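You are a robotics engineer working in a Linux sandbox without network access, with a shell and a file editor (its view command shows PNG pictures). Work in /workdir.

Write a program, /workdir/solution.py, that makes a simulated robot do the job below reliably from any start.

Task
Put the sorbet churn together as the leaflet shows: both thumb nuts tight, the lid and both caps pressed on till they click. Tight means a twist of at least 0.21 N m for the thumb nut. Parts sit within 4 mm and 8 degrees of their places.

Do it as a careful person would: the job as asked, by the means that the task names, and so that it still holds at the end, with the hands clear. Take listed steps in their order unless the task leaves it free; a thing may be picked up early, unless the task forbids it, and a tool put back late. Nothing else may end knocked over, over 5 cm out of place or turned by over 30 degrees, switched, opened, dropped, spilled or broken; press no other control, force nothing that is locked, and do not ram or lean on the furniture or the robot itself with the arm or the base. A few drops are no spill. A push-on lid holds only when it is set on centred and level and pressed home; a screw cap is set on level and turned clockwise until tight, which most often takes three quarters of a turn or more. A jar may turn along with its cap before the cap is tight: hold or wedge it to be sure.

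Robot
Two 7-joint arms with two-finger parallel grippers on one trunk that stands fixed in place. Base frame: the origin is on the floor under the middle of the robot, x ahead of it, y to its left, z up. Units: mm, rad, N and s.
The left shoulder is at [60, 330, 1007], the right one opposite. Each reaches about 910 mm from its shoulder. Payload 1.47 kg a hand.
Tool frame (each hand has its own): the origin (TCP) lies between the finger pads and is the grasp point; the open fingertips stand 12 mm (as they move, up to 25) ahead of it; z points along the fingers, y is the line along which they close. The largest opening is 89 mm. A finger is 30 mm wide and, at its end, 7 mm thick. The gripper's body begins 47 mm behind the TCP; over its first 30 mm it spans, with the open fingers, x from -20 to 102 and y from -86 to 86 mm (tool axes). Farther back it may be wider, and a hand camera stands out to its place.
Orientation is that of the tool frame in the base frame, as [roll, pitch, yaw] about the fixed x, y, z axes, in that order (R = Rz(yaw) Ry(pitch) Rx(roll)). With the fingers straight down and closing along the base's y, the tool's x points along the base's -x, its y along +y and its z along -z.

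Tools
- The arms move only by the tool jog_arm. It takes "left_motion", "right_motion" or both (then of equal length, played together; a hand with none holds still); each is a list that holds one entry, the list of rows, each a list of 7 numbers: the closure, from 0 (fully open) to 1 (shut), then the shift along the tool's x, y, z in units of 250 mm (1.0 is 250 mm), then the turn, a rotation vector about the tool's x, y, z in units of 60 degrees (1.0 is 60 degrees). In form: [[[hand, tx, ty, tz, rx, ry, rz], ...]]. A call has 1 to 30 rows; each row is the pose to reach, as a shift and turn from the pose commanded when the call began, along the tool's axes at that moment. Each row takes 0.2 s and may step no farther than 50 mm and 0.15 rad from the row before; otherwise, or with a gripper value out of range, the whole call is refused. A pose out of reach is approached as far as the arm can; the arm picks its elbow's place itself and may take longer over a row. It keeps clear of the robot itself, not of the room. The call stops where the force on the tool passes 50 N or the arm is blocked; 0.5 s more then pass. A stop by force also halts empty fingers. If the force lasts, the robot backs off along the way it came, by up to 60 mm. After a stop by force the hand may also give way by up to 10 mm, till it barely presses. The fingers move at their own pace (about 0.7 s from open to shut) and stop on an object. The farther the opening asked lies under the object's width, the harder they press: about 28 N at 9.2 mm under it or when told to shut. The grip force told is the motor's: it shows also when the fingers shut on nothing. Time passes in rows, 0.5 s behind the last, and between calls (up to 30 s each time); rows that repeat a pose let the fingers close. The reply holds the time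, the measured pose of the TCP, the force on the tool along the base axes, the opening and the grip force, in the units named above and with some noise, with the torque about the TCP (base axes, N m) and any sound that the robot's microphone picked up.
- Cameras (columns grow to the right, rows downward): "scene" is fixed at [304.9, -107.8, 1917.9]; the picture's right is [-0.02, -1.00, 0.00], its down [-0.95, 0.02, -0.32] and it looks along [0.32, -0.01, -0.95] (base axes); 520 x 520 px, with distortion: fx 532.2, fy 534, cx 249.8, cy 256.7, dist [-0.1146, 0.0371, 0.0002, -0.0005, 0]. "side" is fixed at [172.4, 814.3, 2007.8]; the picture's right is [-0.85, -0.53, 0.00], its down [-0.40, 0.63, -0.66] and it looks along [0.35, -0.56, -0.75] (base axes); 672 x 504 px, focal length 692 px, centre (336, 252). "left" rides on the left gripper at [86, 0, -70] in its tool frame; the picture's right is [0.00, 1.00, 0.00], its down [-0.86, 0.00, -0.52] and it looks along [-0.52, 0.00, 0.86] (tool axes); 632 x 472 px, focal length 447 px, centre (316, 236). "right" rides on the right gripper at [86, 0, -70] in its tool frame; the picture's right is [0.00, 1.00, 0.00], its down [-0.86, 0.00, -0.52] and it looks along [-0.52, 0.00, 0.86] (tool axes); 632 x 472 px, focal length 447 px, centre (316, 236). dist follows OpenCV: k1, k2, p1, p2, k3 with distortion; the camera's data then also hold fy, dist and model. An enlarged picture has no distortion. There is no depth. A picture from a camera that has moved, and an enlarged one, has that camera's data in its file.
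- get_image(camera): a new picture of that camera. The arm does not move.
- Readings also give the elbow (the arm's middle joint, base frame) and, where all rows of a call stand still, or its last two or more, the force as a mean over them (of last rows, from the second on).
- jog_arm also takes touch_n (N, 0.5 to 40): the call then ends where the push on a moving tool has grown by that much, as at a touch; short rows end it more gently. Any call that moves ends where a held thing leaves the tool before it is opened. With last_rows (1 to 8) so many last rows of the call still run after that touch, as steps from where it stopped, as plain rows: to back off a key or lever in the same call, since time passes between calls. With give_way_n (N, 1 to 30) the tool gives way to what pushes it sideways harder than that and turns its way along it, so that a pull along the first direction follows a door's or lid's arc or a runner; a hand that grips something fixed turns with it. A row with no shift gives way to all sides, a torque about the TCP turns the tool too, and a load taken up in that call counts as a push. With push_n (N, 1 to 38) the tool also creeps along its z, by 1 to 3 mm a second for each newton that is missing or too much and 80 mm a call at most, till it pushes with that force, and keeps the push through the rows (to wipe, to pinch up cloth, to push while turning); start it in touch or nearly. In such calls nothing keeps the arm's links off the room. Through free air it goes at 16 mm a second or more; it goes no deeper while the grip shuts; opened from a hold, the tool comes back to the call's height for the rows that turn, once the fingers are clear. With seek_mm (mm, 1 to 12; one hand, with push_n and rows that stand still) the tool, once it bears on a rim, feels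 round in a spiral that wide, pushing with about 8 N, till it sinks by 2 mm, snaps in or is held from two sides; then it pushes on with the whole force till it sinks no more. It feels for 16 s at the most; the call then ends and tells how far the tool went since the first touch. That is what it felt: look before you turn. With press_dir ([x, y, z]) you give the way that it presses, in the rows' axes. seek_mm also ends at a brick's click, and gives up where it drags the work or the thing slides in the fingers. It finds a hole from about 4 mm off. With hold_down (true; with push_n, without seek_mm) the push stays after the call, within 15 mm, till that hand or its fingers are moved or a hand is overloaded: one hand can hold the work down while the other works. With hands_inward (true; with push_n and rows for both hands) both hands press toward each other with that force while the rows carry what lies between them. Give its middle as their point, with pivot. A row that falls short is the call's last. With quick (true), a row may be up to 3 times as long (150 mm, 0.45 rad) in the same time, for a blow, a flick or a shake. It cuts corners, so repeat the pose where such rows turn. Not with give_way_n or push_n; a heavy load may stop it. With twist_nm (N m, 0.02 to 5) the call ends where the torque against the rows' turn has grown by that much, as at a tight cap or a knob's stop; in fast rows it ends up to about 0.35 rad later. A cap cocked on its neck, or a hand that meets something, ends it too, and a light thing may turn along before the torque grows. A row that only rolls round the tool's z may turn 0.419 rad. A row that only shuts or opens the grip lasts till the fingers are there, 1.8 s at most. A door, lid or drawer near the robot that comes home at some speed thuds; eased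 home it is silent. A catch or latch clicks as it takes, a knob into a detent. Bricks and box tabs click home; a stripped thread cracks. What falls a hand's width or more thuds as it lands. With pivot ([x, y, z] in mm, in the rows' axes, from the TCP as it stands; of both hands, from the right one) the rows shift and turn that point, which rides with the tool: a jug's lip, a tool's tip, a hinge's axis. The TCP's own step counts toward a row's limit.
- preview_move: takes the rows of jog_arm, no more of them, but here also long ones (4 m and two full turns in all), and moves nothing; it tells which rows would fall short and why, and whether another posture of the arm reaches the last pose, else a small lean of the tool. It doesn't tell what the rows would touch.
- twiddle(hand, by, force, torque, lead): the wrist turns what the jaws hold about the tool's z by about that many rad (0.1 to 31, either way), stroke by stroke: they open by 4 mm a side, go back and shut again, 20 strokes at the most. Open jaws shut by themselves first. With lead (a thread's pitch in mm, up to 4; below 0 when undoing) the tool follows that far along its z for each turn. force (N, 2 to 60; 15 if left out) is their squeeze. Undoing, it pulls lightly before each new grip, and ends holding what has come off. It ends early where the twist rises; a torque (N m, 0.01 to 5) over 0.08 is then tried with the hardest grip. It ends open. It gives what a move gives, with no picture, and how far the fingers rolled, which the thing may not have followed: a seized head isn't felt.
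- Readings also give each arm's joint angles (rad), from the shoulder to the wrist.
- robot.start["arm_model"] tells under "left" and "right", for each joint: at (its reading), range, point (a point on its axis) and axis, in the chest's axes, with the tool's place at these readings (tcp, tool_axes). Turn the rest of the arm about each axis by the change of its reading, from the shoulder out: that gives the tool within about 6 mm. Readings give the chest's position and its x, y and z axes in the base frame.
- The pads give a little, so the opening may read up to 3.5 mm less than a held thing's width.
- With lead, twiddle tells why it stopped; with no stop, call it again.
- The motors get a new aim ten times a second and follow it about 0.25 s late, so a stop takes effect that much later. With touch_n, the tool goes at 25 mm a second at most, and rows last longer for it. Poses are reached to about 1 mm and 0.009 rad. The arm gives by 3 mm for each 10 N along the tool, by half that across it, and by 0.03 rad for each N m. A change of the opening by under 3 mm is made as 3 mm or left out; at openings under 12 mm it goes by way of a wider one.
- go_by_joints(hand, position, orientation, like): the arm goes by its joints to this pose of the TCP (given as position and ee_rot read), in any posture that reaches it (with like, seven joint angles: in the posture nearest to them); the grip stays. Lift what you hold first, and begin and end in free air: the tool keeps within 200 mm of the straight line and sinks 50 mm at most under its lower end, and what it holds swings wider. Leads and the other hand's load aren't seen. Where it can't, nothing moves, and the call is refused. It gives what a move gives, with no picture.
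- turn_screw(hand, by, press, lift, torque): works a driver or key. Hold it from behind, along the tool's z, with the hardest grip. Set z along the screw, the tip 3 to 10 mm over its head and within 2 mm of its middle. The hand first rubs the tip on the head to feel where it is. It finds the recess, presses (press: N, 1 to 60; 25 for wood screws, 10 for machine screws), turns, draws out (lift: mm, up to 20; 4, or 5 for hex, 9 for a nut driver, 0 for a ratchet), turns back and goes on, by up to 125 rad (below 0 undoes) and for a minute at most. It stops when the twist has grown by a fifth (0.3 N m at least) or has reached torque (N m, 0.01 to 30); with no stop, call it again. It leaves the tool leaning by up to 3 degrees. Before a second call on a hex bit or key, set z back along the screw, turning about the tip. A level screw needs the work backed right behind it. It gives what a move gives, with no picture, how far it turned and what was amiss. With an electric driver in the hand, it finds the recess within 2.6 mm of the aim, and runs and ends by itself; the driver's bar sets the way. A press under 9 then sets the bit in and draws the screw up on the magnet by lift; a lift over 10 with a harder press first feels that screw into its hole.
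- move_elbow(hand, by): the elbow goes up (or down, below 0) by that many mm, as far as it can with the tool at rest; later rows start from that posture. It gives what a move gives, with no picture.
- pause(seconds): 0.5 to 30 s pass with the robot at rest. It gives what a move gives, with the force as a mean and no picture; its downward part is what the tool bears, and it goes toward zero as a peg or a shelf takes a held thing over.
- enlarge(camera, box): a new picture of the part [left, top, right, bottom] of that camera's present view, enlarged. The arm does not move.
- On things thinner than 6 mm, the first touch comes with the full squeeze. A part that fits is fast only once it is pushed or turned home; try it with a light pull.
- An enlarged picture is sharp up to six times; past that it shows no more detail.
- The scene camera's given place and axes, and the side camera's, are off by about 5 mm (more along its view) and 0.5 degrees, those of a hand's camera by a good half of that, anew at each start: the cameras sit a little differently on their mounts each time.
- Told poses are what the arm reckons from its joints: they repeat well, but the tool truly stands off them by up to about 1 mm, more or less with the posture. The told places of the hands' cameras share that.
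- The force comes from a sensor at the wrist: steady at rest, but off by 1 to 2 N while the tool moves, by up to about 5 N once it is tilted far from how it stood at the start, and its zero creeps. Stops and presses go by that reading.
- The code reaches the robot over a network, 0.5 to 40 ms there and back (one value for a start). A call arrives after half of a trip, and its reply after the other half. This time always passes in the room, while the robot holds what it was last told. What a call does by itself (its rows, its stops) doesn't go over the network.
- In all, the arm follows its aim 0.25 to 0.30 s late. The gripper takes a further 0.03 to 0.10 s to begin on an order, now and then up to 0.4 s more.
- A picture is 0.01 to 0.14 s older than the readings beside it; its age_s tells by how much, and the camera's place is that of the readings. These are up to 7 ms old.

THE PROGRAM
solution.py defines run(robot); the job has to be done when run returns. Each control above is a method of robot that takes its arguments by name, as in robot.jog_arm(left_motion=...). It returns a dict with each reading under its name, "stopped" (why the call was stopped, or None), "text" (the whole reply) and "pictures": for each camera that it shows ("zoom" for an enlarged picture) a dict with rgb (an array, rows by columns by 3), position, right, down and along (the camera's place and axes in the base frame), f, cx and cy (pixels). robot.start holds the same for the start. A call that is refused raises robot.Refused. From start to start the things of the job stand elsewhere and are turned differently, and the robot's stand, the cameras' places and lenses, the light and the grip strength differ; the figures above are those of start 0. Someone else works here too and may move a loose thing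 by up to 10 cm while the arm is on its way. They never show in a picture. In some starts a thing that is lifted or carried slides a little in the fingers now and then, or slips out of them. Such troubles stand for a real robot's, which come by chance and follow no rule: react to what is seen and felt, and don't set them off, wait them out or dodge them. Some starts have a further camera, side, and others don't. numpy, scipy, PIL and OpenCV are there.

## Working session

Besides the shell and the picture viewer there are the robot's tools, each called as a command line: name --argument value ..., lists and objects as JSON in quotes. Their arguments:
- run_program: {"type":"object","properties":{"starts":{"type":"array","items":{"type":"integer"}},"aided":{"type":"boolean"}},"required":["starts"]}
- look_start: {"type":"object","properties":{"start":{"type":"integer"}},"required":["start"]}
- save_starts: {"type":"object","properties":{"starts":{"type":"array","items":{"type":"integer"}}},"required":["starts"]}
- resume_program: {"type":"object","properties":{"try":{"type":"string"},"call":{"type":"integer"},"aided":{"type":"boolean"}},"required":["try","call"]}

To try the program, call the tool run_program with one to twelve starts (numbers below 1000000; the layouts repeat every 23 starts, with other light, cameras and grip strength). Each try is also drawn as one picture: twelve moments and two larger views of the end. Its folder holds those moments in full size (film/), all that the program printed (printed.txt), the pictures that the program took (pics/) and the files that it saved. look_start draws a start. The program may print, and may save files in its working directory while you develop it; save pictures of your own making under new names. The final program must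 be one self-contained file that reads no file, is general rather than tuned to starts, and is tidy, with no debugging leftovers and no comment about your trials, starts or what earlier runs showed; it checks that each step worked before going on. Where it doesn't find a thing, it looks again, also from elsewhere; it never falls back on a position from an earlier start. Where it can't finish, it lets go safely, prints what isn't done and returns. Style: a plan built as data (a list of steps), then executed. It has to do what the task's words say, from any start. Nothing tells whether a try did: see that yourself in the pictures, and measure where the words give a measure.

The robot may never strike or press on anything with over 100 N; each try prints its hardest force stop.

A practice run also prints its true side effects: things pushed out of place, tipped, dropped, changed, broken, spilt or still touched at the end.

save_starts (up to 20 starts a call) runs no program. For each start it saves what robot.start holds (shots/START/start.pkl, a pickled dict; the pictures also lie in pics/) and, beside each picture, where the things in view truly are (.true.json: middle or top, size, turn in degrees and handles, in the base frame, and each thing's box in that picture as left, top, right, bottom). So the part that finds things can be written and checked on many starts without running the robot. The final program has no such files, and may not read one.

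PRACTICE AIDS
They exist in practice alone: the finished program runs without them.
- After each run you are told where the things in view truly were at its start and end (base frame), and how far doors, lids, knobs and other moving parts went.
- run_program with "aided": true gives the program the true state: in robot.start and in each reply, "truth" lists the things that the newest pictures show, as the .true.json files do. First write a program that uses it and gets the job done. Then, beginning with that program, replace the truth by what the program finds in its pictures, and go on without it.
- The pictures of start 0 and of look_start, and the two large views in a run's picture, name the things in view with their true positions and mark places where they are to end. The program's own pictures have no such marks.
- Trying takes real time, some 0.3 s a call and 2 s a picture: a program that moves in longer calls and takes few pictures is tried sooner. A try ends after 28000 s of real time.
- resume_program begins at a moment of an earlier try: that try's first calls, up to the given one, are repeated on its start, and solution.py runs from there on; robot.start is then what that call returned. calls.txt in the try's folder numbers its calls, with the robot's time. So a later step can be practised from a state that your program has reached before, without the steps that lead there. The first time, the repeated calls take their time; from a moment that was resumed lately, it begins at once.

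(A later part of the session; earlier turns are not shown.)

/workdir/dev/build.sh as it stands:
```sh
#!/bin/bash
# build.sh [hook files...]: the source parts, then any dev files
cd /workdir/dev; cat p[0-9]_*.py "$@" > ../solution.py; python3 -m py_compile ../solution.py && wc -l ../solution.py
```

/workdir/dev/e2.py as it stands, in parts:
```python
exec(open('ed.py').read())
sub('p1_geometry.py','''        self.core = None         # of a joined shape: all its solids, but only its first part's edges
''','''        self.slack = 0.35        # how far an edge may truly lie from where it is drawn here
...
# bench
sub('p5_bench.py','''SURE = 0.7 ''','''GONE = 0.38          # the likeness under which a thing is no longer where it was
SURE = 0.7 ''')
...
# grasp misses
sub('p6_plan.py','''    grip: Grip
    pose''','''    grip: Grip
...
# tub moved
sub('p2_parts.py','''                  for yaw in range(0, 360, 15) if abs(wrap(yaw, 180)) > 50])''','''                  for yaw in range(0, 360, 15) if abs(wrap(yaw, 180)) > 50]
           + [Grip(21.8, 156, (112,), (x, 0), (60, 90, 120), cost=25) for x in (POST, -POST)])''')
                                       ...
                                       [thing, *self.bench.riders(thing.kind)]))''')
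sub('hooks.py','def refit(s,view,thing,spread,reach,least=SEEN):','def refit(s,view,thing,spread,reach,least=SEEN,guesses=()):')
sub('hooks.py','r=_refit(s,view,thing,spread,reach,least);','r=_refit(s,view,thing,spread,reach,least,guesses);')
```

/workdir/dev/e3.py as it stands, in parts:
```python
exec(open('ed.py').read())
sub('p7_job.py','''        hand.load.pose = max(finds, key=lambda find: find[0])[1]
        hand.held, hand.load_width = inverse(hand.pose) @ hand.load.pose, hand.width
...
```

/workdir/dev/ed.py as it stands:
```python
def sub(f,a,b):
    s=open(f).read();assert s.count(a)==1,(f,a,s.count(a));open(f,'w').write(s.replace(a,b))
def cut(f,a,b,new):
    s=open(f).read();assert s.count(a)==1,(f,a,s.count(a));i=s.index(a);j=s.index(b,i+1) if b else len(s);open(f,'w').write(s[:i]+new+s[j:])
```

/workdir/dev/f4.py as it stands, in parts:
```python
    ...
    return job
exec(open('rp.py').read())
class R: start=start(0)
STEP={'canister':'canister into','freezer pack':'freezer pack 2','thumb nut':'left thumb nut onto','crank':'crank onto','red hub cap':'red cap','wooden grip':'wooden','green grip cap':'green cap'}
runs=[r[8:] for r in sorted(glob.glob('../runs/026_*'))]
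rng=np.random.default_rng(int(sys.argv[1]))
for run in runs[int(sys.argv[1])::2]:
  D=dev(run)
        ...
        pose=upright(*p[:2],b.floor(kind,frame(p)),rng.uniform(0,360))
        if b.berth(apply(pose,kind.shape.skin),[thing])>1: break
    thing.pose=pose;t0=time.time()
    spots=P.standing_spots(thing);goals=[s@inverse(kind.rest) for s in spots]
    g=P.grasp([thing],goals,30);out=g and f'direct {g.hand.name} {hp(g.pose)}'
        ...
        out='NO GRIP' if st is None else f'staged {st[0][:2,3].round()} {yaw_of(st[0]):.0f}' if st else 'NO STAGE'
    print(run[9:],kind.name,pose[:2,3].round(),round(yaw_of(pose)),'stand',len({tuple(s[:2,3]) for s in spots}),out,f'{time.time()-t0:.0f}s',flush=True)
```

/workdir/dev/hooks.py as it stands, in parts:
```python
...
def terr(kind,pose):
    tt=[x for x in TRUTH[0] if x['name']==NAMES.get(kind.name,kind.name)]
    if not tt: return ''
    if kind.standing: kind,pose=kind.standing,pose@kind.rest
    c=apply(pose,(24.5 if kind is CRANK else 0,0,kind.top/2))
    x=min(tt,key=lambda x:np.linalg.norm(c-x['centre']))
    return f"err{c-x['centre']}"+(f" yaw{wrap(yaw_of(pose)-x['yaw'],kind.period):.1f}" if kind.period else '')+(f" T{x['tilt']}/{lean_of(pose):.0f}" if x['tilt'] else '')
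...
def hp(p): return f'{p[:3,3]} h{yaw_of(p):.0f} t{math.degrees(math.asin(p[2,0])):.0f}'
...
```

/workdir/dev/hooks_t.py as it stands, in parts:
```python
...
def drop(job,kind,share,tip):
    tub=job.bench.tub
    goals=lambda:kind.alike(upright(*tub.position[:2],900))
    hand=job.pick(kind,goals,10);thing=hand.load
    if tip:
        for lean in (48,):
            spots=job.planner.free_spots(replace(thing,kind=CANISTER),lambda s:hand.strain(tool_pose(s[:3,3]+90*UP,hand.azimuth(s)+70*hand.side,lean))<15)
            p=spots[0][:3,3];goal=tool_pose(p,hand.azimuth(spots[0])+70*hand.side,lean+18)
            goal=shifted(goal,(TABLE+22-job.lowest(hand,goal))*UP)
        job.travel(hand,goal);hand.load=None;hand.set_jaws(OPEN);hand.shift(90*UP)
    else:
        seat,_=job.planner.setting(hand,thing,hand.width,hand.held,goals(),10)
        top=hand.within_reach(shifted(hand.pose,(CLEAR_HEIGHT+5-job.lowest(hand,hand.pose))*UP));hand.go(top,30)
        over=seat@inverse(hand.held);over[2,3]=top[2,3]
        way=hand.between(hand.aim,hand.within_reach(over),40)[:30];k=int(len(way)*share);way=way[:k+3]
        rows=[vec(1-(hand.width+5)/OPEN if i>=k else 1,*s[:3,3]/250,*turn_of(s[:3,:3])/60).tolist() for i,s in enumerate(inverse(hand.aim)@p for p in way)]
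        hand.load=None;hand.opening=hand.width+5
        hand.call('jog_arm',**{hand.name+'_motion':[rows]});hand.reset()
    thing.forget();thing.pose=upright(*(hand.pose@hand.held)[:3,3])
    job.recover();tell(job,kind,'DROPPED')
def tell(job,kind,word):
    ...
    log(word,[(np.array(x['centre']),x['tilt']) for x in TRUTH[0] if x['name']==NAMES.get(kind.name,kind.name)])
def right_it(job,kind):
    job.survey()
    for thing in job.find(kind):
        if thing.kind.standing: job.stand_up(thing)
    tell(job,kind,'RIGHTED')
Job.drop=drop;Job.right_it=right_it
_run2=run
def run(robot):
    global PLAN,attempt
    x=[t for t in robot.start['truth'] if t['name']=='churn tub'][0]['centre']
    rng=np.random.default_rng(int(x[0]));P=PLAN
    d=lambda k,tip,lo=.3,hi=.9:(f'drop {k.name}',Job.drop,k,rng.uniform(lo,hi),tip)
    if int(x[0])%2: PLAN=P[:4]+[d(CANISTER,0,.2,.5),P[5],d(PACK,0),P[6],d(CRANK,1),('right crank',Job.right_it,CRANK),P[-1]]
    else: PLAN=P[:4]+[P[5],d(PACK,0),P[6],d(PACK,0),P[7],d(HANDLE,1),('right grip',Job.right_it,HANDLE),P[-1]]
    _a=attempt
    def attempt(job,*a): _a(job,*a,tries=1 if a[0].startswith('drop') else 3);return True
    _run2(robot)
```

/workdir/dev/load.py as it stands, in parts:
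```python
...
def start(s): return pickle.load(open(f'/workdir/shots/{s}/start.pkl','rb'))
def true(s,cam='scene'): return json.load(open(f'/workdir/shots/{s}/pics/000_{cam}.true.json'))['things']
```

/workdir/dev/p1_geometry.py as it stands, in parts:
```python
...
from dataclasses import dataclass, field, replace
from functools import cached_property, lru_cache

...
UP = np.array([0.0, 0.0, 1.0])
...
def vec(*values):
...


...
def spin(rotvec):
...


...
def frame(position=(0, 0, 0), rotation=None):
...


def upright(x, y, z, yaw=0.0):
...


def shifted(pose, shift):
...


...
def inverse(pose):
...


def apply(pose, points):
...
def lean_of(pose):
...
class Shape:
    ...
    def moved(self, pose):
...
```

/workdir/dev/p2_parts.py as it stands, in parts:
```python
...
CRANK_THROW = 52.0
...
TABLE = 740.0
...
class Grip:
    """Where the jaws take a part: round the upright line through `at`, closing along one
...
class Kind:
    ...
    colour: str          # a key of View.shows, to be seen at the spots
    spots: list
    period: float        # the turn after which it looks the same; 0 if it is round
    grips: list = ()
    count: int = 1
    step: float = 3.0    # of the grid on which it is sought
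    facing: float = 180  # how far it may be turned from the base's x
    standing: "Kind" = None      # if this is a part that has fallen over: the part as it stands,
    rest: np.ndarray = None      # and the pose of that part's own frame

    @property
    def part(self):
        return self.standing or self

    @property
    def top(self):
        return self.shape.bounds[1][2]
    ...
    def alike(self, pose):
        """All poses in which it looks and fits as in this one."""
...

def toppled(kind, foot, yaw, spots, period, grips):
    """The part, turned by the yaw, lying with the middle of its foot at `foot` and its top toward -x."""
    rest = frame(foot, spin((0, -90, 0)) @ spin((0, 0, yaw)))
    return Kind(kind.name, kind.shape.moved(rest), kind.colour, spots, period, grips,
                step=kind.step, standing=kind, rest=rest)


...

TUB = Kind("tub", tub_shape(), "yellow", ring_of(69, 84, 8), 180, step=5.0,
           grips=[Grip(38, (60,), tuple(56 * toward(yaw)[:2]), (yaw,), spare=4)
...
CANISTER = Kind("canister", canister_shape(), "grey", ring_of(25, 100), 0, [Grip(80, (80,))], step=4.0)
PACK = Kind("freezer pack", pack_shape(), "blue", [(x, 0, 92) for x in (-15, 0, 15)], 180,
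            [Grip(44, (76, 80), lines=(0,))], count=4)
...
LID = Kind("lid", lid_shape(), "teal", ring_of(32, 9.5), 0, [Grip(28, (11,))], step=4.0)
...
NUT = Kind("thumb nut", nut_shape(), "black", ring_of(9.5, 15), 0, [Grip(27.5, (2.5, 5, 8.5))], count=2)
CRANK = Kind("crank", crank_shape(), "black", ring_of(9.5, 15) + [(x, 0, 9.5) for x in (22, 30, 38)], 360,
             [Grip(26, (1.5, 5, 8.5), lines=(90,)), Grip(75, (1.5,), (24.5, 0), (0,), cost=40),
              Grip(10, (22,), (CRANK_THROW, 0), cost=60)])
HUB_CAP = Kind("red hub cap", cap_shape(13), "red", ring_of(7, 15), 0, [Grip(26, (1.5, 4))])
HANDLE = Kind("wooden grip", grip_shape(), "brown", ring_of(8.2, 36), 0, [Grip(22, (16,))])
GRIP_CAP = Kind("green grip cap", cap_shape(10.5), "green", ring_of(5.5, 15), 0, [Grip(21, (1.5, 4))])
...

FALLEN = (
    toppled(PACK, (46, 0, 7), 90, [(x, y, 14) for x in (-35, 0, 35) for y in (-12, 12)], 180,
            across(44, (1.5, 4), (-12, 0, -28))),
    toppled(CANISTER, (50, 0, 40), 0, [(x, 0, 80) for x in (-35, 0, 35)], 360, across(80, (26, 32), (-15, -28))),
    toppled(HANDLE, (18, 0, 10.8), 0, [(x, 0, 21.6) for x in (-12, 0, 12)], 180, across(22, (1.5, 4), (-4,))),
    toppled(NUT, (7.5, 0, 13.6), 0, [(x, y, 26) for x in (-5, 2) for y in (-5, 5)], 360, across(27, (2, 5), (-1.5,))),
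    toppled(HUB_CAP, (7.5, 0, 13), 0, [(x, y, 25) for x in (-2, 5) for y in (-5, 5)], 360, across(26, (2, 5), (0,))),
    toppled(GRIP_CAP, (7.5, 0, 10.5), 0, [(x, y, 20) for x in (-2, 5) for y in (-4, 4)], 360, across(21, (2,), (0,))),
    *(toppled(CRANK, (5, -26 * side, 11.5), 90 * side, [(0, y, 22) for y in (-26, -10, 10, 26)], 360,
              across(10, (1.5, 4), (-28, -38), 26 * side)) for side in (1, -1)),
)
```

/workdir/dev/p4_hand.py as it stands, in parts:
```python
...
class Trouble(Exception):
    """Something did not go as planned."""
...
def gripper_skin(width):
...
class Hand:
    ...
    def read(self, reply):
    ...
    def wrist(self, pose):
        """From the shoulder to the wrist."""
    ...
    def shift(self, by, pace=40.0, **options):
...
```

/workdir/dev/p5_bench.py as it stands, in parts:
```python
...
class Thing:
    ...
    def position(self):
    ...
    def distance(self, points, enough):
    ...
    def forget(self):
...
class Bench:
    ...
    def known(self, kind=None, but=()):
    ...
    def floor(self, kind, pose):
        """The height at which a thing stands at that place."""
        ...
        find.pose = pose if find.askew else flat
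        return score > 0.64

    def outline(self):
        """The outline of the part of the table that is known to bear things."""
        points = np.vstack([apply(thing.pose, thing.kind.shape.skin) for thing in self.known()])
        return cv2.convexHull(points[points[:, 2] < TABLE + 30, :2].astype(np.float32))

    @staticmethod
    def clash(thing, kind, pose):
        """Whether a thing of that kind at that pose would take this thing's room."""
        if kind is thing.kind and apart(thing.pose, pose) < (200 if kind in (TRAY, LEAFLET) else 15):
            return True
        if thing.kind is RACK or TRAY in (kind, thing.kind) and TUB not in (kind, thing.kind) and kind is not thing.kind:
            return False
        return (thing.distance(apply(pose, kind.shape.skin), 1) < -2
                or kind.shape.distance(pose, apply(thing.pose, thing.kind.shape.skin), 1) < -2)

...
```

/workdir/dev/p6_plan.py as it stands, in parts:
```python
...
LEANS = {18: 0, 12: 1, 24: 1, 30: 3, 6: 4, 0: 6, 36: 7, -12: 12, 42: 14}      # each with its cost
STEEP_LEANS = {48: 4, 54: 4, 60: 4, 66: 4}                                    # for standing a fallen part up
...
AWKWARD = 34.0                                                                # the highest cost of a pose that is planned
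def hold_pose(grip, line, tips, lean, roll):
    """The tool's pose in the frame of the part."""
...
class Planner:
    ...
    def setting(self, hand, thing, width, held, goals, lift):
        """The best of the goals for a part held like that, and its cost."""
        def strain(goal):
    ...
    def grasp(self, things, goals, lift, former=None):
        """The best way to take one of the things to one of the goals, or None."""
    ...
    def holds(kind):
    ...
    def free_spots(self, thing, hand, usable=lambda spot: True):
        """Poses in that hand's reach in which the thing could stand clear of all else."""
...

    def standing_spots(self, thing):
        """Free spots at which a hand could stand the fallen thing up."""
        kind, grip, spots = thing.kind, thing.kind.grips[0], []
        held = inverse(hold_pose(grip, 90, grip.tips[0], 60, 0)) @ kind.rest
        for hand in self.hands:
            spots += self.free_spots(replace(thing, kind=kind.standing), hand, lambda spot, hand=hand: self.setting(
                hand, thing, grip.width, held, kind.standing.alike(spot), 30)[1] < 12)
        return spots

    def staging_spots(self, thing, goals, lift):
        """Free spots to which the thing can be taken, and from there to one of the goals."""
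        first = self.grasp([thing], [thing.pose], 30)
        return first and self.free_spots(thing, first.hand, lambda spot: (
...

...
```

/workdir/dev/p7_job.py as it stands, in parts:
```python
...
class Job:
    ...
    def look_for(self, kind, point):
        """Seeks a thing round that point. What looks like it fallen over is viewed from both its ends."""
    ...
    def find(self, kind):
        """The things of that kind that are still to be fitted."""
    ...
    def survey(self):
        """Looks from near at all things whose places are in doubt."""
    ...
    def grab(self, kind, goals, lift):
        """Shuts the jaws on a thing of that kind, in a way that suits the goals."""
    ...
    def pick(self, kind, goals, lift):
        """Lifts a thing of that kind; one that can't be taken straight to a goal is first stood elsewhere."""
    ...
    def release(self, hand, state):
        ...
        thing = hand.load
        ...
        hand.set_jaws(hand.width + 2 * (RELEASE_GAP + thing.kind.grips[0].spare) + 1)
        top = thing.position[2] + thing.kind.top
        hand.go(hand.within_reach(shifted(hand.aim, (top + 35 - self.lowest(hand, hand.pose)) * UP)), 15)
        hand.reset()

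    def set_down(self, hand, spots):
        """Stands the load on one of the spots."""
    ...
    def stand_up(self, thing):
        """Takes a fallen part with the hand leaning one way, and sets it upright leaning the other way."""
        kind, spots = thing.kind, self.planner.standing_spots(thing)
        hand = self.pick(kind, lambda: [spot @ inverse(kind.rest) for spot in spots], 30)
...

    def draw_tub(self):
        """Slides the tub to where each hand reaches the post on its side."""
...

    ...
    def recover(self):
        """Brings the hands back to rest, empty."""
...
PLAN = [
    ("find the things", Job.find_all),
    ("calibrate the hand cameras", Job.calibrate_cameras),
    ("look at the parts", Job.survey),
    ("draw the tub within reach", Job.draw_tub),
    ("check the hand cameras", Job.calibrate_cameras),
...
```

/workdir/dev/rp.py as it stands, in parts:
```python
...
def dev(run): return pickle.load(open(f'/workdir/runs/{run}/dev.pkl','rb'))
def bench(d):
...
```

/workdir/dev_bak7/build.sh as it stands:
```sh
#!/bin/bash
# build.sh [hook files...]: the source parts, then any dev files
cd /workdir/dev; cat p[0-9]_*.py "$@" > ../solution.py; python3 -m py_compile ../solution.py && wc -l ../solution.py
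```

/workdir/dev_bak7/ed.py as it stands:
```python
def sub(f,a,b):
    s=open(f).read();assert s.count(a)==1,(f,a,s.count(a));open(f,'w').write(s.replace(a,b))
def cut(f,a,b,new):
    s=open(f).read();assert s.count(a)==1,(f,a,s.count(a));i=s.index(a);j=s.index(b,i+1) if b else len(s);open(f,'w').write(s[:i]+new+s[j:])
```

```bash
cd /workdir/dev; pkill -f f4.py; cat > t.py <<'E'
exec(open('ed.py').read())
sub('p2_parts.py','''    rest: np.ndarray = None      # and the pose of that part's own frame''','''    upended: np.ndarray = None   # and its pose over a spot where, let go, it comes to stand''')
cut('p2_parts.py','def toppled(','TUB = Kind','''def toppled(kind, foot, spots, grips, slant=20, yaw=0, period=360):
    """The part, turned by the yaw, lying with the middle of its foot at `foot` and its top toward -x.
    From the `slant` on, it rights itself."""
    shape = kind.shape.moved(frame(foot, spin((0, -90, 0)) @ spin((0, 0, yaw))))
    turn = frame(rotation=spin((0, 90 - slant, 0))) @ frame(-vec(*foot))
    return Kind(kind.name, shape, kind.colour, spots, period, grips, step=kind.step, standing=kind,
                upended=shifted(turn, (4 - apply(turn, shape.skin)[:, 2].min()) * UP))


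def across(width, tips, places=(0,), y=0):
    """Grips on a part that lies along x."""
    return [Grip(width, tips, (x, y), (90,), cost=2 * number) for number, x in enumerate(places)]


def patch(xs, ys, z):
    return [(x, y, z) for x in xs for y in ys]


''')
cut('p2_parts.py','FALLEN = (',None,'''FALLEN = (
    toppled(PACK, (46, 0, 7), patch((-35, 0, 35), (-12, 12), 14), across(44, (1.5, 4, 8), (-12, -28, -40, 40)),
            slant=0, yaw=90, period=180),
    toppled(CANISTER, (50, 0, 40), patch((-35, 0, 35), (0,), 80), across(80, (26, 32), (-15, -28, -42, 42))),
    toppled(HANDLE, (18, 0, 10.8), patch((-12, 0, 12), (0,), 21.6), across(22, (1.5, 4), (-4, -14, 14)),
            slant=10, period=180),
    toppled(NUT, (7.5, 0, 13.6), patch((-5, 2), (-5, 5), 26), across(27, (7, 4))),
    toppled(HUB_CAP, (7.5, 0, 13), patch((-2, 5), (-5, 5), 25), across(26, (7, 4))),
    toppled(GRIP_CAP, (7.5, 0, 10.5), patch((-2, 5), (-4, 4), 20), across(21, (4.5, 2))),
    *(toppled(CRANK, (5, -26 * side, 11.5), patch((0,), (-26, -10, 10, 26), 22),
              across(10, (1.5, 4), (-28, -38), 26 * side), slant=15, yaw=90 * side) for side in (1, -1)),
)
''')
cut('p6_plan.py','''    def standing_spots(self''','''    def staging_spots''','''    def upendings(self, thing):
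        """Poses over free spots in which a hand could let go of the fallen thing so that it stands."""
        kind, grip, spots = thing.kind, thing.kind.grips[0], []
        held = inverse(hold_pose(grip, 90, grip.tips[0], lean_of(kind.upended) - 30, 0))

        def usable(hand, spot):
            goals = [alike @ kind.upended for alike in kind.standing.alike(spot)]
            return self.setting(hand, thing, grip.width, held, goals, 30)[1] < 15

        for each in self.hands:
            spots += self.free_spots(replace(thing, kind=kind.standing), each, partial(usable, each))
        return [spot @ kind.upended for spot in spots]

''')
sub('p1_geometry.py','cached_property, lru_cache','cached_property, lru_cache, partial')
sub('p6_plan.py','first = self.grasp([thing], [thing.pose], 30)','first = self.grasp([thing], [shifted(thing.pose, 60 * UP)], 0)')
cut('p7_job.py','''        kind, spots = thing.kind, self.planner.standing_spots(thing)''','''    def draw_tub''','''        goals = self.planner.upendings(thing)
        hand = self.pick(thing.kind, lambda: goals, 30)
        load = hand.load
        self.set_down(hand, goals)
        load.forget()
        self.look_for(load.kind, load.position)

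''')
sub('p7_job.py','''        top = thing.position[2] + thing.kind.top
''','''        top = apply(thing.pose, thing.kind.shape.skin)[:, 2].max()
''')
cut('p5_bench.py','''        return cv2.convexHull(points''','''    @staticmethod
    def clash''','''        feet = points[points[:, 2] < TABLE + 30, :2]
        far_corners = [feet.max(0), (feet[:, 0].max(), feet[:, 1].min())]
        return cv2.convexHull(np.vstack([feet, far_corners]).astype(np.float32))

''')
sub('hooks.py','''    if kind.standing: kind,pose=kind.standing,pose@kind.rest
    c=apply(pose,(24.5 if kind is CRANK else 0,0,kind.top/2))''','''    c=apply(pose,np.mean(kind.shape.bounds,axis=0) if kind.standing else (24.5 if kind is CRANK else 0,0,kind.top/2))''')
s=open('f4.py').read()
s=s.replace("spots=P.standing_spots(thing);goals=[s@inverse(kind.rest) for s in spots]","spots=goals=P.upendings(thing)").replace("len({tuple(s[:2,3]) for s in spots})","len(spots)//len(kind.part.alike(pose))").replace("runs[int(sys.argv[1])::2]","runs[int(sys.argv[1])::2][:4]").replace("[thing])>1:","[thing])>3 and p[0]>575:")
open('f4.py','w').write(s[s.index("exec(open('rp.py')"):])
E
python3 t.py; rm f4a.out f4b.out; (timeout 560 python3 f4.py 0 > f4a.out 2>&1 &); timeout 560 python3 f4.py 1 > f4b.out 2>&1; cat f4a.out f4b.out
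```

```text
106 freezer pack [ 590. -123.] -8 stand 6 NO GRIP 8s
106 canister [ 734. -404.] 112 stand 0 NO STAGE 11s
106 wooden grip [690. 296.] -147 stand 6 NO GRIP 4s
106 thumb nut [695. 216.] 103 stand 6 staged [730. 240.] -90 36s
Traceback (most recent call last):
  File "/workdir/dev/f4.py", line 19, in <module>
    g=P.grasp([thing],goals,30);out=g and f'direct {g.hand.name} {hp(g.pose)}'
                                                                  ^^
NameError: name 'hp' is not defined. Did you mean: 'np'?
107 freezer pack [ 653. -283.] 9 stand 6 NO GRIP 6s
107 canister [ 692. -355.] -93 stand 0 NO STAGE 13s
107 wooden grip [851. 202.] 64 stand 6 NO GRIP 2s
107 thumb nut [622. 241.] -65 stand 6 staged [655. 290.] 90 44s
107 red hub cap [741. 111.] -175 stand 6 staged [730. 140.] -90 20s
Traceback (most recent call last):
  File "/workdir/dev/f4.py", line 19, in <module>
    g=P.grasp([thing],goals,30);out=g and f'direct {g.hand.name} {hp(g.pose)}'
                                                                  ^^
NameError: name 'hp' is not defined. Did you mean: 'np'?
```

```bash
cd /workdir/dev; echo "hp=lambda p:f'{p[:3,3].round()} h{yaw_of(p):.0f} t{math.degrees(math.asin(p[2,0])):.0f}'" >> rp.py; cat > t.py <<'E'
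exec(open('rp.py').read())
import collections
class R: start=start(0)
def setup(run,step,kind,x,y,yaw):
    D=dev(run);b=bench([d for n,d in D['states'].values() if n.startswith(step)][0]);job=Job(R);job.bench=job.planner.bench=b
    t=[t for t in b.known(kind.part) if t.state=='loose'][0];t.kind=kind;t.pose=upright(x,y,b.floor(kind,frame((x,y,0))),yaw);return job,b,job.planner,t
def why(b,h,p,w,th):
    pts=apply(p,gripper_skin(round(w)));w=h.shoulder+h.wrist(p);lo=pts[pts[:,2].argmin()]
    if h.strain(p)>AWKWARD: return 'strain'
    r='floor' if lo[2]<b.floor(None,frame(lo))+.3 else 'wrist' if w[2]<TABLE+250 and any(t.distance(w[None],80)<80 for t in b.known()) else min([(10,'ok')]+[(t.distance(pts,10),t.kind.name) for t in b.known(but=[th])])
    return r if isinstance(r,str) else r[1] if r[0]<1.5 else 'ok'
for a in (('026_start106','wooden',FALLEN[2],690,296,-147),('026_start107','wooden',FALLEN[2],851,202,64),('026_start107','freezer pack 2',FALLEN[0],653,-283,9)):
    job,b,P,th=setup(*a);k=th.kind
    print(collections.Counter(why(b,h,al@hold_pose(*hold),hold[0].width+6,th) for hold in P.holds(k) for al in k.alike(th.pose) for h in job.hands))
    print(collections.Counter(round(th.distance(apply(th.pose@hold_pose(*hold),gripper_skin(round(hold[0].width+6))),1),1) for hold in P.holds(k)))
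job,b,P,th=setup('026_start106','canister',FALLEN[1],734,-404,112);k=th.kind
held=inverse(hold_pose(k.grips[0],90,26,lean_of(k.upended)-30,0))
for h in job.hands:
    sp=P.free_spots(replace(th,kind=CANISTER),h);print(h.name,[s[:2,3] for s in sp[::24]])
    for s in sp[::24]: print(collections.Counter(why(b,h,a@k.upended@inverse(held),89,th) for a in CANISTER.alike(s)),hp(s@k.upended@inverse(held)),P.setting(h,th,80,held,[a@k.upended for a in CANISTER.alike(s)],30)[1])
E
python3 t.py
```

```text
Counter({'strain': 278, 'ok': 34})
Counter({1: 78})
Counter({'strain': 312})
Counter({1: 78})
Counter({'strain': 573, 'rack': 36, 'paddle': 15})
Counter({1: 154, np.float64(-3.0): 1, np.float64(-0.5): 1})
left [array([705.,  65.])]
Counter({'strain': 18, 'tub': 6}) [689.  65. 824.] h0 t-30 35.189963609374296
right []
```

```bash
cd /workdir/dev; cat > t.py <<'E'
exec(open('ed.py').read())
sub('p6_plan.py','[shifted(thing.pose, 60 * UP)], 0)','thing.kind.alike(shifted(thing.pose, 60 * UP)), 0)')
sub('p2_parts.py','''    toppled(CANISTER, (50, 0, 40), patch((-35, 0, 35), (0,), 80), across(80, (26, 32), (-15, -28, -42, 42))),
''','')
cut('hooks_t.py','''    if tip:''','''        seat,_=job''','''    if True:
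''')
cut('hooks_t.py','def right_it','''_run2=run''','''def lay(job,kind,seed):
    job.survey();thing=job.find(kind)[0];P=job.planner;rng=np.random.default_rng(seed)
    turn=frame(rotation=spin((0,-76,0))@spin((0,0,90)))
    turn=shifted(turn,(5-apply(turn,kind.shape.skin)[:,2].min())*UP)
    spots=P.free_spots(replace(thing,kind=NUT if kind is not CRANK else LID),job.hands[0])
    goals=[s@turn for s in spots if rng.random()<.4]
    hand=job.grab(kind,lambda:goals,30)
    if hand is None: raise Trouble('cannot lay')
    hand.shift(30*UP,10);thing=hand.load;job.set_down(hand,goals);thing.forget();thing.pose=upright(*thing.position)
    job.recover();tell(job,kind,'LAID')
def right_it(job,kind):
    job.survey()
    for thing in job.find(kind):
        if thing.kind.standing: job.stand_up(thing)
    tell(job,kind,'RIGHTED')
Job.drop=drop;Job.right_it=right_it;Job.lay=lay
''')
cut('hooks_t.py','''    if int(x[0])%2:''','''    _a=attempt''','''    l=lambda k:[(f'drop {k.name}',Job.lay,k,int(x[0])),(f'right {k.name}',Job.right_it,k)]
    if int(x[0])%2: PLAN=P[:4]+l(NUT)+l(GRIP_CAP)+l(CRANK)+[P[5],d(PACK,0),P[6],P[-1]]
    else: PLAN=P[:4]+l(HUB_CAP)+l(HANDLE)+[P[5],P[6],d(PACK,0),P[7],P[-1]]
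''')
sub('hooks_t.py','tries=1 if a[0].startswith(\'drop\') else 3','tries=1 if a[0].startswith(\'drop\') else 2')
E
python3 t.py;  rm f4a.out f4b.out; (timeout 400 python3 f4.py 0 > f4a.out 2>&1 &); timeout 400 python3 f4.py 1 > f4b.out 2>&1; cat f4a.out f4b.out; grep -h "truly\|tub" /dev/null; for s in 0 1 2 3 4 5 6 7 8 9 10 11 12 13; do python3 -c "
import json;print($s,[t['centre'] for t in json.load(open('/workdir/shots/$s/pics/000_scene.true.json'))['things'] if t['name']=='churn tub'],end=' ')"; done
```

```text
106 freezer pack [ 590. -123.] -8 stand 6 NO GRIP 8s
106 wooden grip [691. 275.] 24 stand 6 staged [680. 265.] 90 42s
106 thumb nut [702. 215.] 90 stand 6 direct left [702. 205. 780.] h90 t42 5s
106 red hub cap [774. 209.] -17 stand 6 staged [755. 240.] -90 17s
106 green grip cap [719. 178.] -147 stand 6 staged [730. 215.] 45 18s
106 crank [629. 316.] 123 stand 6 direct left [629. 269. 777.] h123 t24 13s
110 freezer pack [ 654. -113.] 7 stand 3 direct left [ 608. -118.  770.] h7 t36 5s
110 wooden grip [688. 283.] -103 stand 6 direct left [686. 272. 778.] h77 t36 5s
110 thumb nut [746. 244.] 127 stand 6 staged [730. 265.] -90 25s
110 red hub cap [736. 206.] 21 stand 6 staged [730. 240.] 90 21s
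110 green grip cap [670. 222.] -147 stand 6 staged [680. 240.] -90 29s
107 freezer pack [ 653. -283.] 9 stand 6 NO GRIP 6s
107 wooden grip [843. 168.] 11 stand 6 direct left [832. 165. 774.] h11 t36 3s
107 thumb nut [630. 191.] -93 stand 6 NO GRIP 6s
107 red hub cap [737. 106.] 64 stand 6 staged [730. 140.] -90 25s
107 green grip cap [629. 125.] -65 stand 6 staged [630. 140.] -90 36s
107 crank [623. 144.] -69 stand 6 direct left [633. 191. 775.] h-69 t24 12s
111 freezer pack [ 613. -196.] -107 stand 4 NO GRIP 9s
118 freezer pack [ 581. -108.] -175 stand 4 direct left [ 552. -111.  769.] h5 t24 6s
118 thumb nut [658. 245.] -126 stand 6 staged [655. 340.] 90 28s
122 freezer pack [ 597. -220.] -172 stand 5 direct left [ 546. -227.  769.] h8 t48 7s
122 wooden grip [766. 310.] -147 stand 6 staged [730. 290.] 45 23s
122 thumb nut [682. 210.] 5 stand 6 staged [680. 215.] 90 18s
122 red hub cap [685. 107.] 81 stand 6 staged [730. 140.] 0 13s
122 green grip cap [642. 169.] -8 stand 6 direct right [632. 170. 778.] h-8 t42 2s
122 crank [637. 241.] 2 stand 6 direct right [595. 266. 774.] h2 t48 8s
0 [[627.0, -128.0, 818.0]] 1 [[758.0, 32.0, 818.0]] 2 [[648.0, -65.0, 818.0]] 3 [[669.0, 61.0, 818.0]] 4 [[758.0, 13.0, 818.0]] 5 [[678.0, -17.0, 818.0]] 6 [[644.0, -13.0, 818.0]] 7 [[679.0, -69.0, 818.0]] 8 [[702.0, -26.0, 818.0]] 9 [[717.0, -195.0, 818.0]] 10 [[633.0, -137.0, 818.0]] 11 [[595.0, -118.0, 818.0]] 12 [[682.0, 43.0, 818.0]] 13 [[654.0, -131.0, 818.0]] 
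```

```bash
cd /workdir/dev; ./build.sh hooks.py hooks_t.py
```

```text
2372 ../solution.py
```

run_program --starts '[0,3,2,8]' --aided true

```text
start 0: the program ran to its end; ended at 609 s after 269 calls; force stops 0; side effects: none; picture: runs/027_start0/film.png
truly, at the start (base frame, mm): churn tub middle [627.0, -128.0, 818.0], turned -148.0 degrees; steel canister middle [749.0, -482.0, 794.0], turned -94.0 degrees; freezer pack middle [645.0, -314.0, 790.0], turned -4.0 degrees; freezer pack middle [642.0, -364.0, 790.0], turned -4.0 degrees; freezer pack middle [639.0, -414.0, 790.0], turned -4.0 degrees; freezer pack middle [635.0, -464.0, 790.0], turned -4.0 degrees; churn paddle middle [758.0, -357.0, 821.0], turned -94.0 degrees; cross bar middle [770.0, 160.0, 750.0], turned -90.0 degrees; crank middle [598.0, 121.0, 772.0], turned -115.0 degrees; wooden grip middle [678.0, 125.0, 762.0], turned 126.0 degrees; canister lid middle [657.0, 259.0, 755.0], turned 63.0 degrees; thumb nut middle [710.0, 170.0, 751.0], turned -90.0 degrees; thumb nut middle [852.0, 209.0, 747.0], turned -135.0 degrees; red hub cap middle [710.0, 52.0, 751.0], turned -90.0 degrees; green grip cap middle [648.0, 65.0, 751.0], turned -90.0 degrees
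truly, at the end (base frame, mm): churn tub middle [610.0, -116.0, 818.0], turned -91.0 degrees; steel canister middle [610.0, -116.0, 804.0], turned -20.0 degrees; freezer pack middle [572.0, -77.0, 800.0], turned 44.0 degrees; freezer pack middle [642.0, -364.0, 790.0], turned -4.0 degrees; freezer pack middle [639.0, -414.0, 790.0], turned -4.0 degrees; freezer pack middle [636.0, -464.0, 790.0], turned -6.0 degrees; churn paddle middle [758.0, -357.0, 821.0], turned -94.0 degrees; cross bar middle [770.0, 160.0, 750.0], turned -90.0 degrees; crank middle [598.0, 121.0, 772.0], turned -115.0 degrees; wooden grip middle [678.0, 125.0, 762.0], turned 126.0 degrees; canister lid middle [657.0, 259.0, 755.0], turned 63.0 degrees; thumb nut middle [710.0, 170.0, 751.0], turned -90.0 degrees; thumb nut middle [852.0, 209.0, 747.0], turned -135.0 degrees; red hub cap middle [710.0, 52.0, 751.0], turned -90.0 degrees; green grip cap middle [648.0, 65.0, 751.0], turned -90.0 degrees
drop thumb nut: cannot lay
drop green grip cap: cannot lay
drop crank: cannot lay
drop freezer pack: the freezer pack slipped out of the jaws
The churn is put together.

start 3: the program ran to its end; ended at 683 s after 284 calls; force stops 0; side effects: none; picture: runs/027_start3/film.png
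truly, at the start (base frame, mm): churn tub middle [669.0, 61.0, 818.0], turned -178.0 degrees; steel canister middle [720.0, -347.0, 794.0], turned -84.0 degrees; freezer pack middle [590.0, -200.0, 790.0], turned 6.0 degrees; freezer pack middle [595.0, -249.0, 790.0], turned 6.0 degrees; freezer pack middle [600.0, -299.0, 790.0], turned 6.0 degrees; freezer pack middle [605.0, -349.0, 790.0], turned 6.0 degrees; churn paddle middle [708.0, -223.0, 821.0], turned -84.0 degrees; cross bar middle [770.0, 310.0, 750.0], turned -90.0 degrees; crank middle [593.0, 426.0, 772.0], turned 99.0 degrees; wooden grip middle [677.0, 266.0, 762.0], turned 28.0 degrees; canister lid middle [680.0, 410.0, 755.0], turned -90.0 degrees; thumb nut middle [852.0, 292.0, 747.0], turned 82.0 degrees; thumb nut middle [611.0, 279.0, 751.0], turned 70.0 degrees; red hub cap middle [710.0, 202.0, 751.0], turned -90.0 degrees; green grip cap middle [648.0, 215.0, 751.0], turned -90.0 degrees; baking tray middle [688.0, 320.0, 746.0], turned -90.0 degrees
truly, at the end (base frame, mm): churn tub middle [639.0, 20.0, 818.0], turned 101.0 degrees; steel canister middle [640.0, 19.0, 804.0], turned -28.0 degrees; freezer pack middle [733.0, -87.0, 762.0], turned -76.0 degrees; freezer pack middle [595.0, -249.0, 790.0], turned 6.0 degrees; freezer pack middle [600.0, -299.0, 790.0], turned 6.0 degrees; freezer pack middle [595.0, 51.0, 800.0], turned 56.0 degrees; churn paddle middle [708.0, -223.0, 821.0], turned -84.0 degrees; cross bar middle [770.0, 310.0, 750.0], turned -90.0 degrees; crank middle [593.0, 426.0, 772.0], turned 99.0 degrees; wooden grip middle [677.0, 266.0, 762.0], turned 28.0 degrees; canister lid middle [680.0, 410.0, 755.0], turned -90.0 degrees; thumb nut middle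 [852.0, 292.0, 747.0], turned 82.0 degrees; thumb nut middle [611.0, 279.0, 751.0], turned 70.0 degrees; red hub cap middle [710.0, 202.0, 751.0], turned -90.0 degrees; green grip cap middle [648.0, 215.0, 751.0], turned -90.0 degrees
drop thumb nut: cannot lay
drop green grip cap: cannot lay
drop crank: cannot lay
The churn is put together.

start 2: the program ran to its end; ended at 665 s after 296 calls; force stops 0; side effects: churn pack0 on the floor; picture: runs/027_start2/film.png
truly, at the start (base frame, mm): churn tub middle [648.0, -65.0, 818.0], turned -179.0 degrees; steel canister middle [730.0, -415.0, 794.0], turned -89.0 degrees; freezer pack middle [613.0, -257.0, 790.0], turned 1.0 degrees; freezer pack middle [613.0, -307.0, 790.0], turned 1.0 degrees; freezer pack middle [614.0, -357.0, 790.0], turned 1.0 degrees; freezer pack middle [615.0, -406.0, 790.0], turned 1.0 degrees; churn paddle middle [728.0, -290.0, 821.0], turned -89.0 degrees; cross bar middle [770.0, 210.0, 750.0], turned -90.0 degrees; crank middle [600.0, 250.0, 772.0], turned -94.0 degrees; wooden grip middle [671.0, 238.0, 762.0], turned 102.0 degrees; canister lid middle [680.0, 310.0, 755.0], turned -90.0 degrees; thumb nut middle [585.0, 343.0, 751.0], turned -147.0 degrees; thumb nut middle [854.0, 263.0, 747.0], turned -23.0 degrees; red hub cap middle [710.0, 102.0, 751.0], turned -90.0 degrees; green grip cap middle [648.0, 115.0, 751.0], turned -90.0 degrees; baking tray middle [688.0, 220.0, 746.0], turned -90.0 degrees
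truly, at the end (base frame, mm): churn tub middle [645.0, -68.0, 818.0], turned 114.0 degrees; steel canister middle [646.0, -68.0, 804.0], turned 2.0 degrees; freezer pack middle [323.0, 29.0, 7.0], turned 118.0 degrees; freezer pack middle [613.0, -307.0, 790.0], turned 1.0 degrees; freezer pack middle [665.0, -17.0, 800.0], turned 157.0 degrees; freezer pack middle [594.0, -49.0, 800.0], turned 68.0 degrees; churn paddle middle [728.0, -290.0, 821.0], turned -89.0 degrees; cross bar middle [770.0, 210.0, 750.0], turned -90.0 degrees; crank middle [600.0, 250.0, 772.0], turned -94.0 degrees; wooden grip middle [671.0, 238.0, 762.0], turned 102.0 degrees; canister lid middle [680.0, 310.0, 755.0], turned -90.0 degrees; thumb nut middle [585.0, 343.0, 751.0], turned -147.0 degrees; thumb nut middle [854.0, 263.0, 747.0], turned -23.0 degrees; red hub cap middle [710.0, 102.0, 751.0], turned -90.0 degrees; green grip cap middle [648.0, 115.0, 751.0], turned -90.0 degrees
drop red hub cap: cannot lay
drop wooden grip: cannot lay
The churn is put together.

start 8: the program ran to its end; ended at 730 s after 313 calls; force stops 0; side effects: none; picture: runs/027_start8/film.png
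truly, at the start (base frame, mm): churn tub middle [702.0, -26.0, 818.0], turned -171.0 degrees; steel canister middle [725.0, -400.0, 794.0], turned -100.0 degrees; freezer pack middle [638.0, -223.0, 790.0], turned -10.0 degrees; freezer pack middle [630.0, -272.0, 790.0], turned -10.0 degrees; freezer pack middle [622.0, -322.0, 790.0], turned -10.0 degrees; freezer pack middle [614.0, -371.0, 790.0], turned -10.0 degrees; churn paddle middle [746.0, -277.0, 821.0], turned -100.0 degrees; cross bar middle [770.0, 260.0, 750.0], turned -90.0 degrees; crank middle [596.0, 246.0, 772.0], turned -90.0 degrees; wooden grip middle [848.0, 211.0, 758.0], turned 104.0 degrees; canister lid middle [672.0, 298.0, 755.0], turned -177.0 degrees; thumb nut middle [842.0, 265.0, 747.0], turned -73.0 degrees; thumb nut middle [636.0, 389.0, 751.0], turned 52.0 degrees; red hub cap middle [710.0, 152.0, 751.0], turned -90.0 degrees; green grip cap middle [648.0, 165.0, 751.0], turned -90.0 degrees
truly, at the end (base frame, mm): churn tub middle [661.0, -27.0, 818.0], turned -92.0 degrees; steel canister middle [661.0, -26.0, 804.0], turned -41.0 degrees; freezer pack middle [624.0, 13.0, 800.0], turned -136.0 degrees; freezer pack middle [581.0, 65.0, 786.0], turned 45.0 degrees; freezer pack middle [701.0, 11.0, 800.0], turned -47.0 degrees; freezer pack middle [614.0, -371.0, 790.0], turned -10.0 degrees; churn paddle middle [746.0, -277.0, 821.0], turned -100.0 degrees; cross bar middle [770.0, 260.0, 750.0], turned -90.0 degrees; crank middle [596.0, 246.0, 772.0], turned -90.0 degrees; wooden grip middle [848.0, 211.0, 758.0], turned 104.0 degrees; canister lid middle [672.0, 298.0, 755.0], turned -177.0 degrees; thumb nut middle [842.0, 265.0, 747.0], turned -73.0 degrees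; thumb nut middle [636.0, 389.0, 751.0], turned 52.0 degrees; red hub cap middle [710.0, 152.0, 751.0], turned -90.0 degrees; green grip cap middle [648.0, 165.0, 751.0], turned -90.0 degrees
drop red hub cap: cannot lay
drop wooden grip: cannot lay
The churn is put together.
```

```bash
cd /workdir/dev; cat > t.py <<'E'
exec(open('ed.py').read())
sub('p2_parts.py','''    toppled(HANDLE''','''    toppled(PACK, (46, 0, 22), patch((-35, 0, 35), (0,), 44), across(14, (16, 24), (-20, -34, 34)),
            slant=0, period=180),
    toppled(HANDLE''')
cut('hooks_t.py','def lay(','def right_it','''def lay_plan(job,kind,seed):
    thing=job.find(kind)[0];P=job.planner;rng=np.random.default_rng(seed)
    turn=frame(rotation=spin((0,-(90 if kind is PACK else 76),0))@spin((0,0,90)))
    turn=shifted(turn,(7-apply(turn,kind.shape.skin)[:,2].min())*UP)
    if kind is PACK: turn=shifted(turn,(46,0,4))
    if kind is CRANK: turn=shifted(turn,(10,-26,0))
    spots=P.free_spots(replace(thing,kind=NUT if kind not in (CRANK,PACK) else LID),job.hands[kind is PACK])
    return [s@turn for s in spots if rng.random()<.6]
SHALLOW={NUT:[Grip(27.5,(8,))],HUB_CAP:[Grip(26,(6,))],GRIP_CAP:[Grip(21,(6,))],CRANK:[Grip(10,(32,),(CRANK_THROW,0))]}
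def lay(job,kind,seed):
    job.survey();goals=lay_plan(job,kind,seed);old=kind.grips;kind.grips=SHALLOW.get(kind,old)
    LEANS.update(STEEP_LEANS)
    try:
        hand=job.grab(kind,lambda:goals,30)
        if hand is None: raise Trouble('cannot lay')
        hand.shift(30*UP,10);thing=hand.load;job.set_down(hand,goals);thing.forget();thing.pose=upright(*thing.position)
    finally:
        kind.grips=old
        for k in STEEP_LEANS: LEANS.pop(k)
    job.recover();tell(job,kind,'LAID')
''')
cut('hooks_t.py','''    if int(x[0])%2:''','''    _a=attempt''','''    if int(x[0])%2: PLAN=P[:3]+l(NUT)+l(GRIP_CAP)+l(CRANK)+[P[-1]]
    else: PLAN=P[:4]+l(HUB_CAP)+l(HANDLE)+[P[5]]+l(PACK)+[P[-1]]
''')
E
python3 t.py; cat > t.py <<'E'
exec(open('rp.py').read())
src=open('hooks_t.py').read();exec(src[src.index('def lay_plan'):src.index('def lay(')])
class R: start=start(0)
LEANS.update(STEEP_LEANS)
for run,kinds in (('027_start0',(NUT,GRIP_CAP,CRANK)),('027_start3',(NUT,GRIP_CAP,CRANK)),('027_start2',(HUB_CAP,HANDLE,PACK)),('027_start8',(HUB_CAP,HANDLE,PACK))):
    D=dev(run)
    for kind in kinds:
        d=[d for n,d in D['states'].values() if n.startswith('freezer pack 1' if kind is PACK else 'drop')][0]
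        b=bench(d);job=Job(R);job.bench=job.planner.bench=b;goals=lay_plan(job,kind,1);kind.grips=SHALLOW.get(kind,kind.grips)
        g=job.planner.grasp(job.find(kind),goals,30);print(run,kind.name,len(goals),g and (g.hand.name,hp(g.pose),hp(job.planner.setting(g.hand,g.thing,g.grip.width,g.held,goals,30)[0]@inverse(g.held))),flush=True)
E
python3 t.py
```

```text
027_start0 thumb nut 41 None
027_start0 green grip cap 41 None
027_start0 crank 0 None
027_start3 thumb nut 41 None
027_start3 green grip cap 41 None
027_start3 crank 0 None
027_start2 red hub cap 41 None
027_start2 wooden grip 41 ('left', '[672. 238. 788.] h-15 t-12', '[705. 207. 772.] h-90 t64')
027_start2 freezer pack 17 None
027_start8 red hub cap 41 None
027_start8 wooden grip 41 None
027_start8 freezer pack 30 None
```

```bash
cd /workdir/dev; sed -i 's/@spin((0,0,90)))$/@spin((0,0,-90)))/; s/turn=shifted(turn,(10,-26,0))/turn=shifted(turn,(10,26,0))/; s/NUT if kind not in (CRANK,PACK) else LID/NUT if kind is not PACK else LID/; s/if rng.random()<.6/if rng.random()<.9/' hooks_t.py; python3 t.py
```

```text
027_start0 thumb nut 65 ('left', '[710. 183. 780.] h-90 t48', '[671. 193. 784.] h60 t-28')
027_start0 green grip cap 65 ('left', '[649.  79. 779.] h-90 t48', '[663. 194. 782.] h75 t-28')
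027_start0 crank 65 ('right', '[589.  94. 805.] h109 t30', '[550. 204. 782.] h91 t-28')
027_start3 thumb nut 65 ('left', '[614. 291. 780.] h-105 t48', '[671. 343. 784.] h60 t-28')
027_start3 green grip cap 65 ('left', '[651. 227. 779.] h-105 t48', '[670. 341. 782.] h60 t-28')
027_start3 crank 65 None
027_start2 red hub cap 65 ('left', '[710. 114. 778.] h-90 t48', '[652. 187. 784.] h45 t-28')
027_start2 wooden grip 65 ('left', '[672. 225. 789.] h90 t48', '[675. 225. 784.] h60 t-28')
027_start2 freezer pack 21 None
027_start8 red hub cap 65 ('left', '[711. 166. 778.] h-90 t48', '[663. 244. 784.] h75 t-28')
027_start8 wooden grip 65 ('left', '[843. 216. 786.] h-45 t36', '[601. 102. 776.] h60 t-40')
027_start8 freezer pack 42 None
```

```bash
cd /workdir/dev; sed -i 's/-(90 if kind is PACK else 76)/-(50 if kind is PACK else 76)/; s/turn=shifted(turn,(10,26,0))/turn=shifted(turn,(25,26,0))/' hooks_t.py; python3 t.py | grep -E "crank|pack"; ./build.sh hooks.py hooks_t.py
```

```text
027_start0 crank 65 ('right', '[591.  92. 805.] h124 t36', '[611. 167. 784.] h106 t-33')
027_start3 crank 65 None
027_start2 freezer pack 21 ('right', '[ 609. -266.  848.] h72 t30', '[ 722. -440.  829.] h-105 t-20')
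027_start8 freezer pack 42 ('right', '[ 637. -222.  847.] h81 t18', '[ 705. -377.  825.] h90 t-32')
2384 ../solution.py
```

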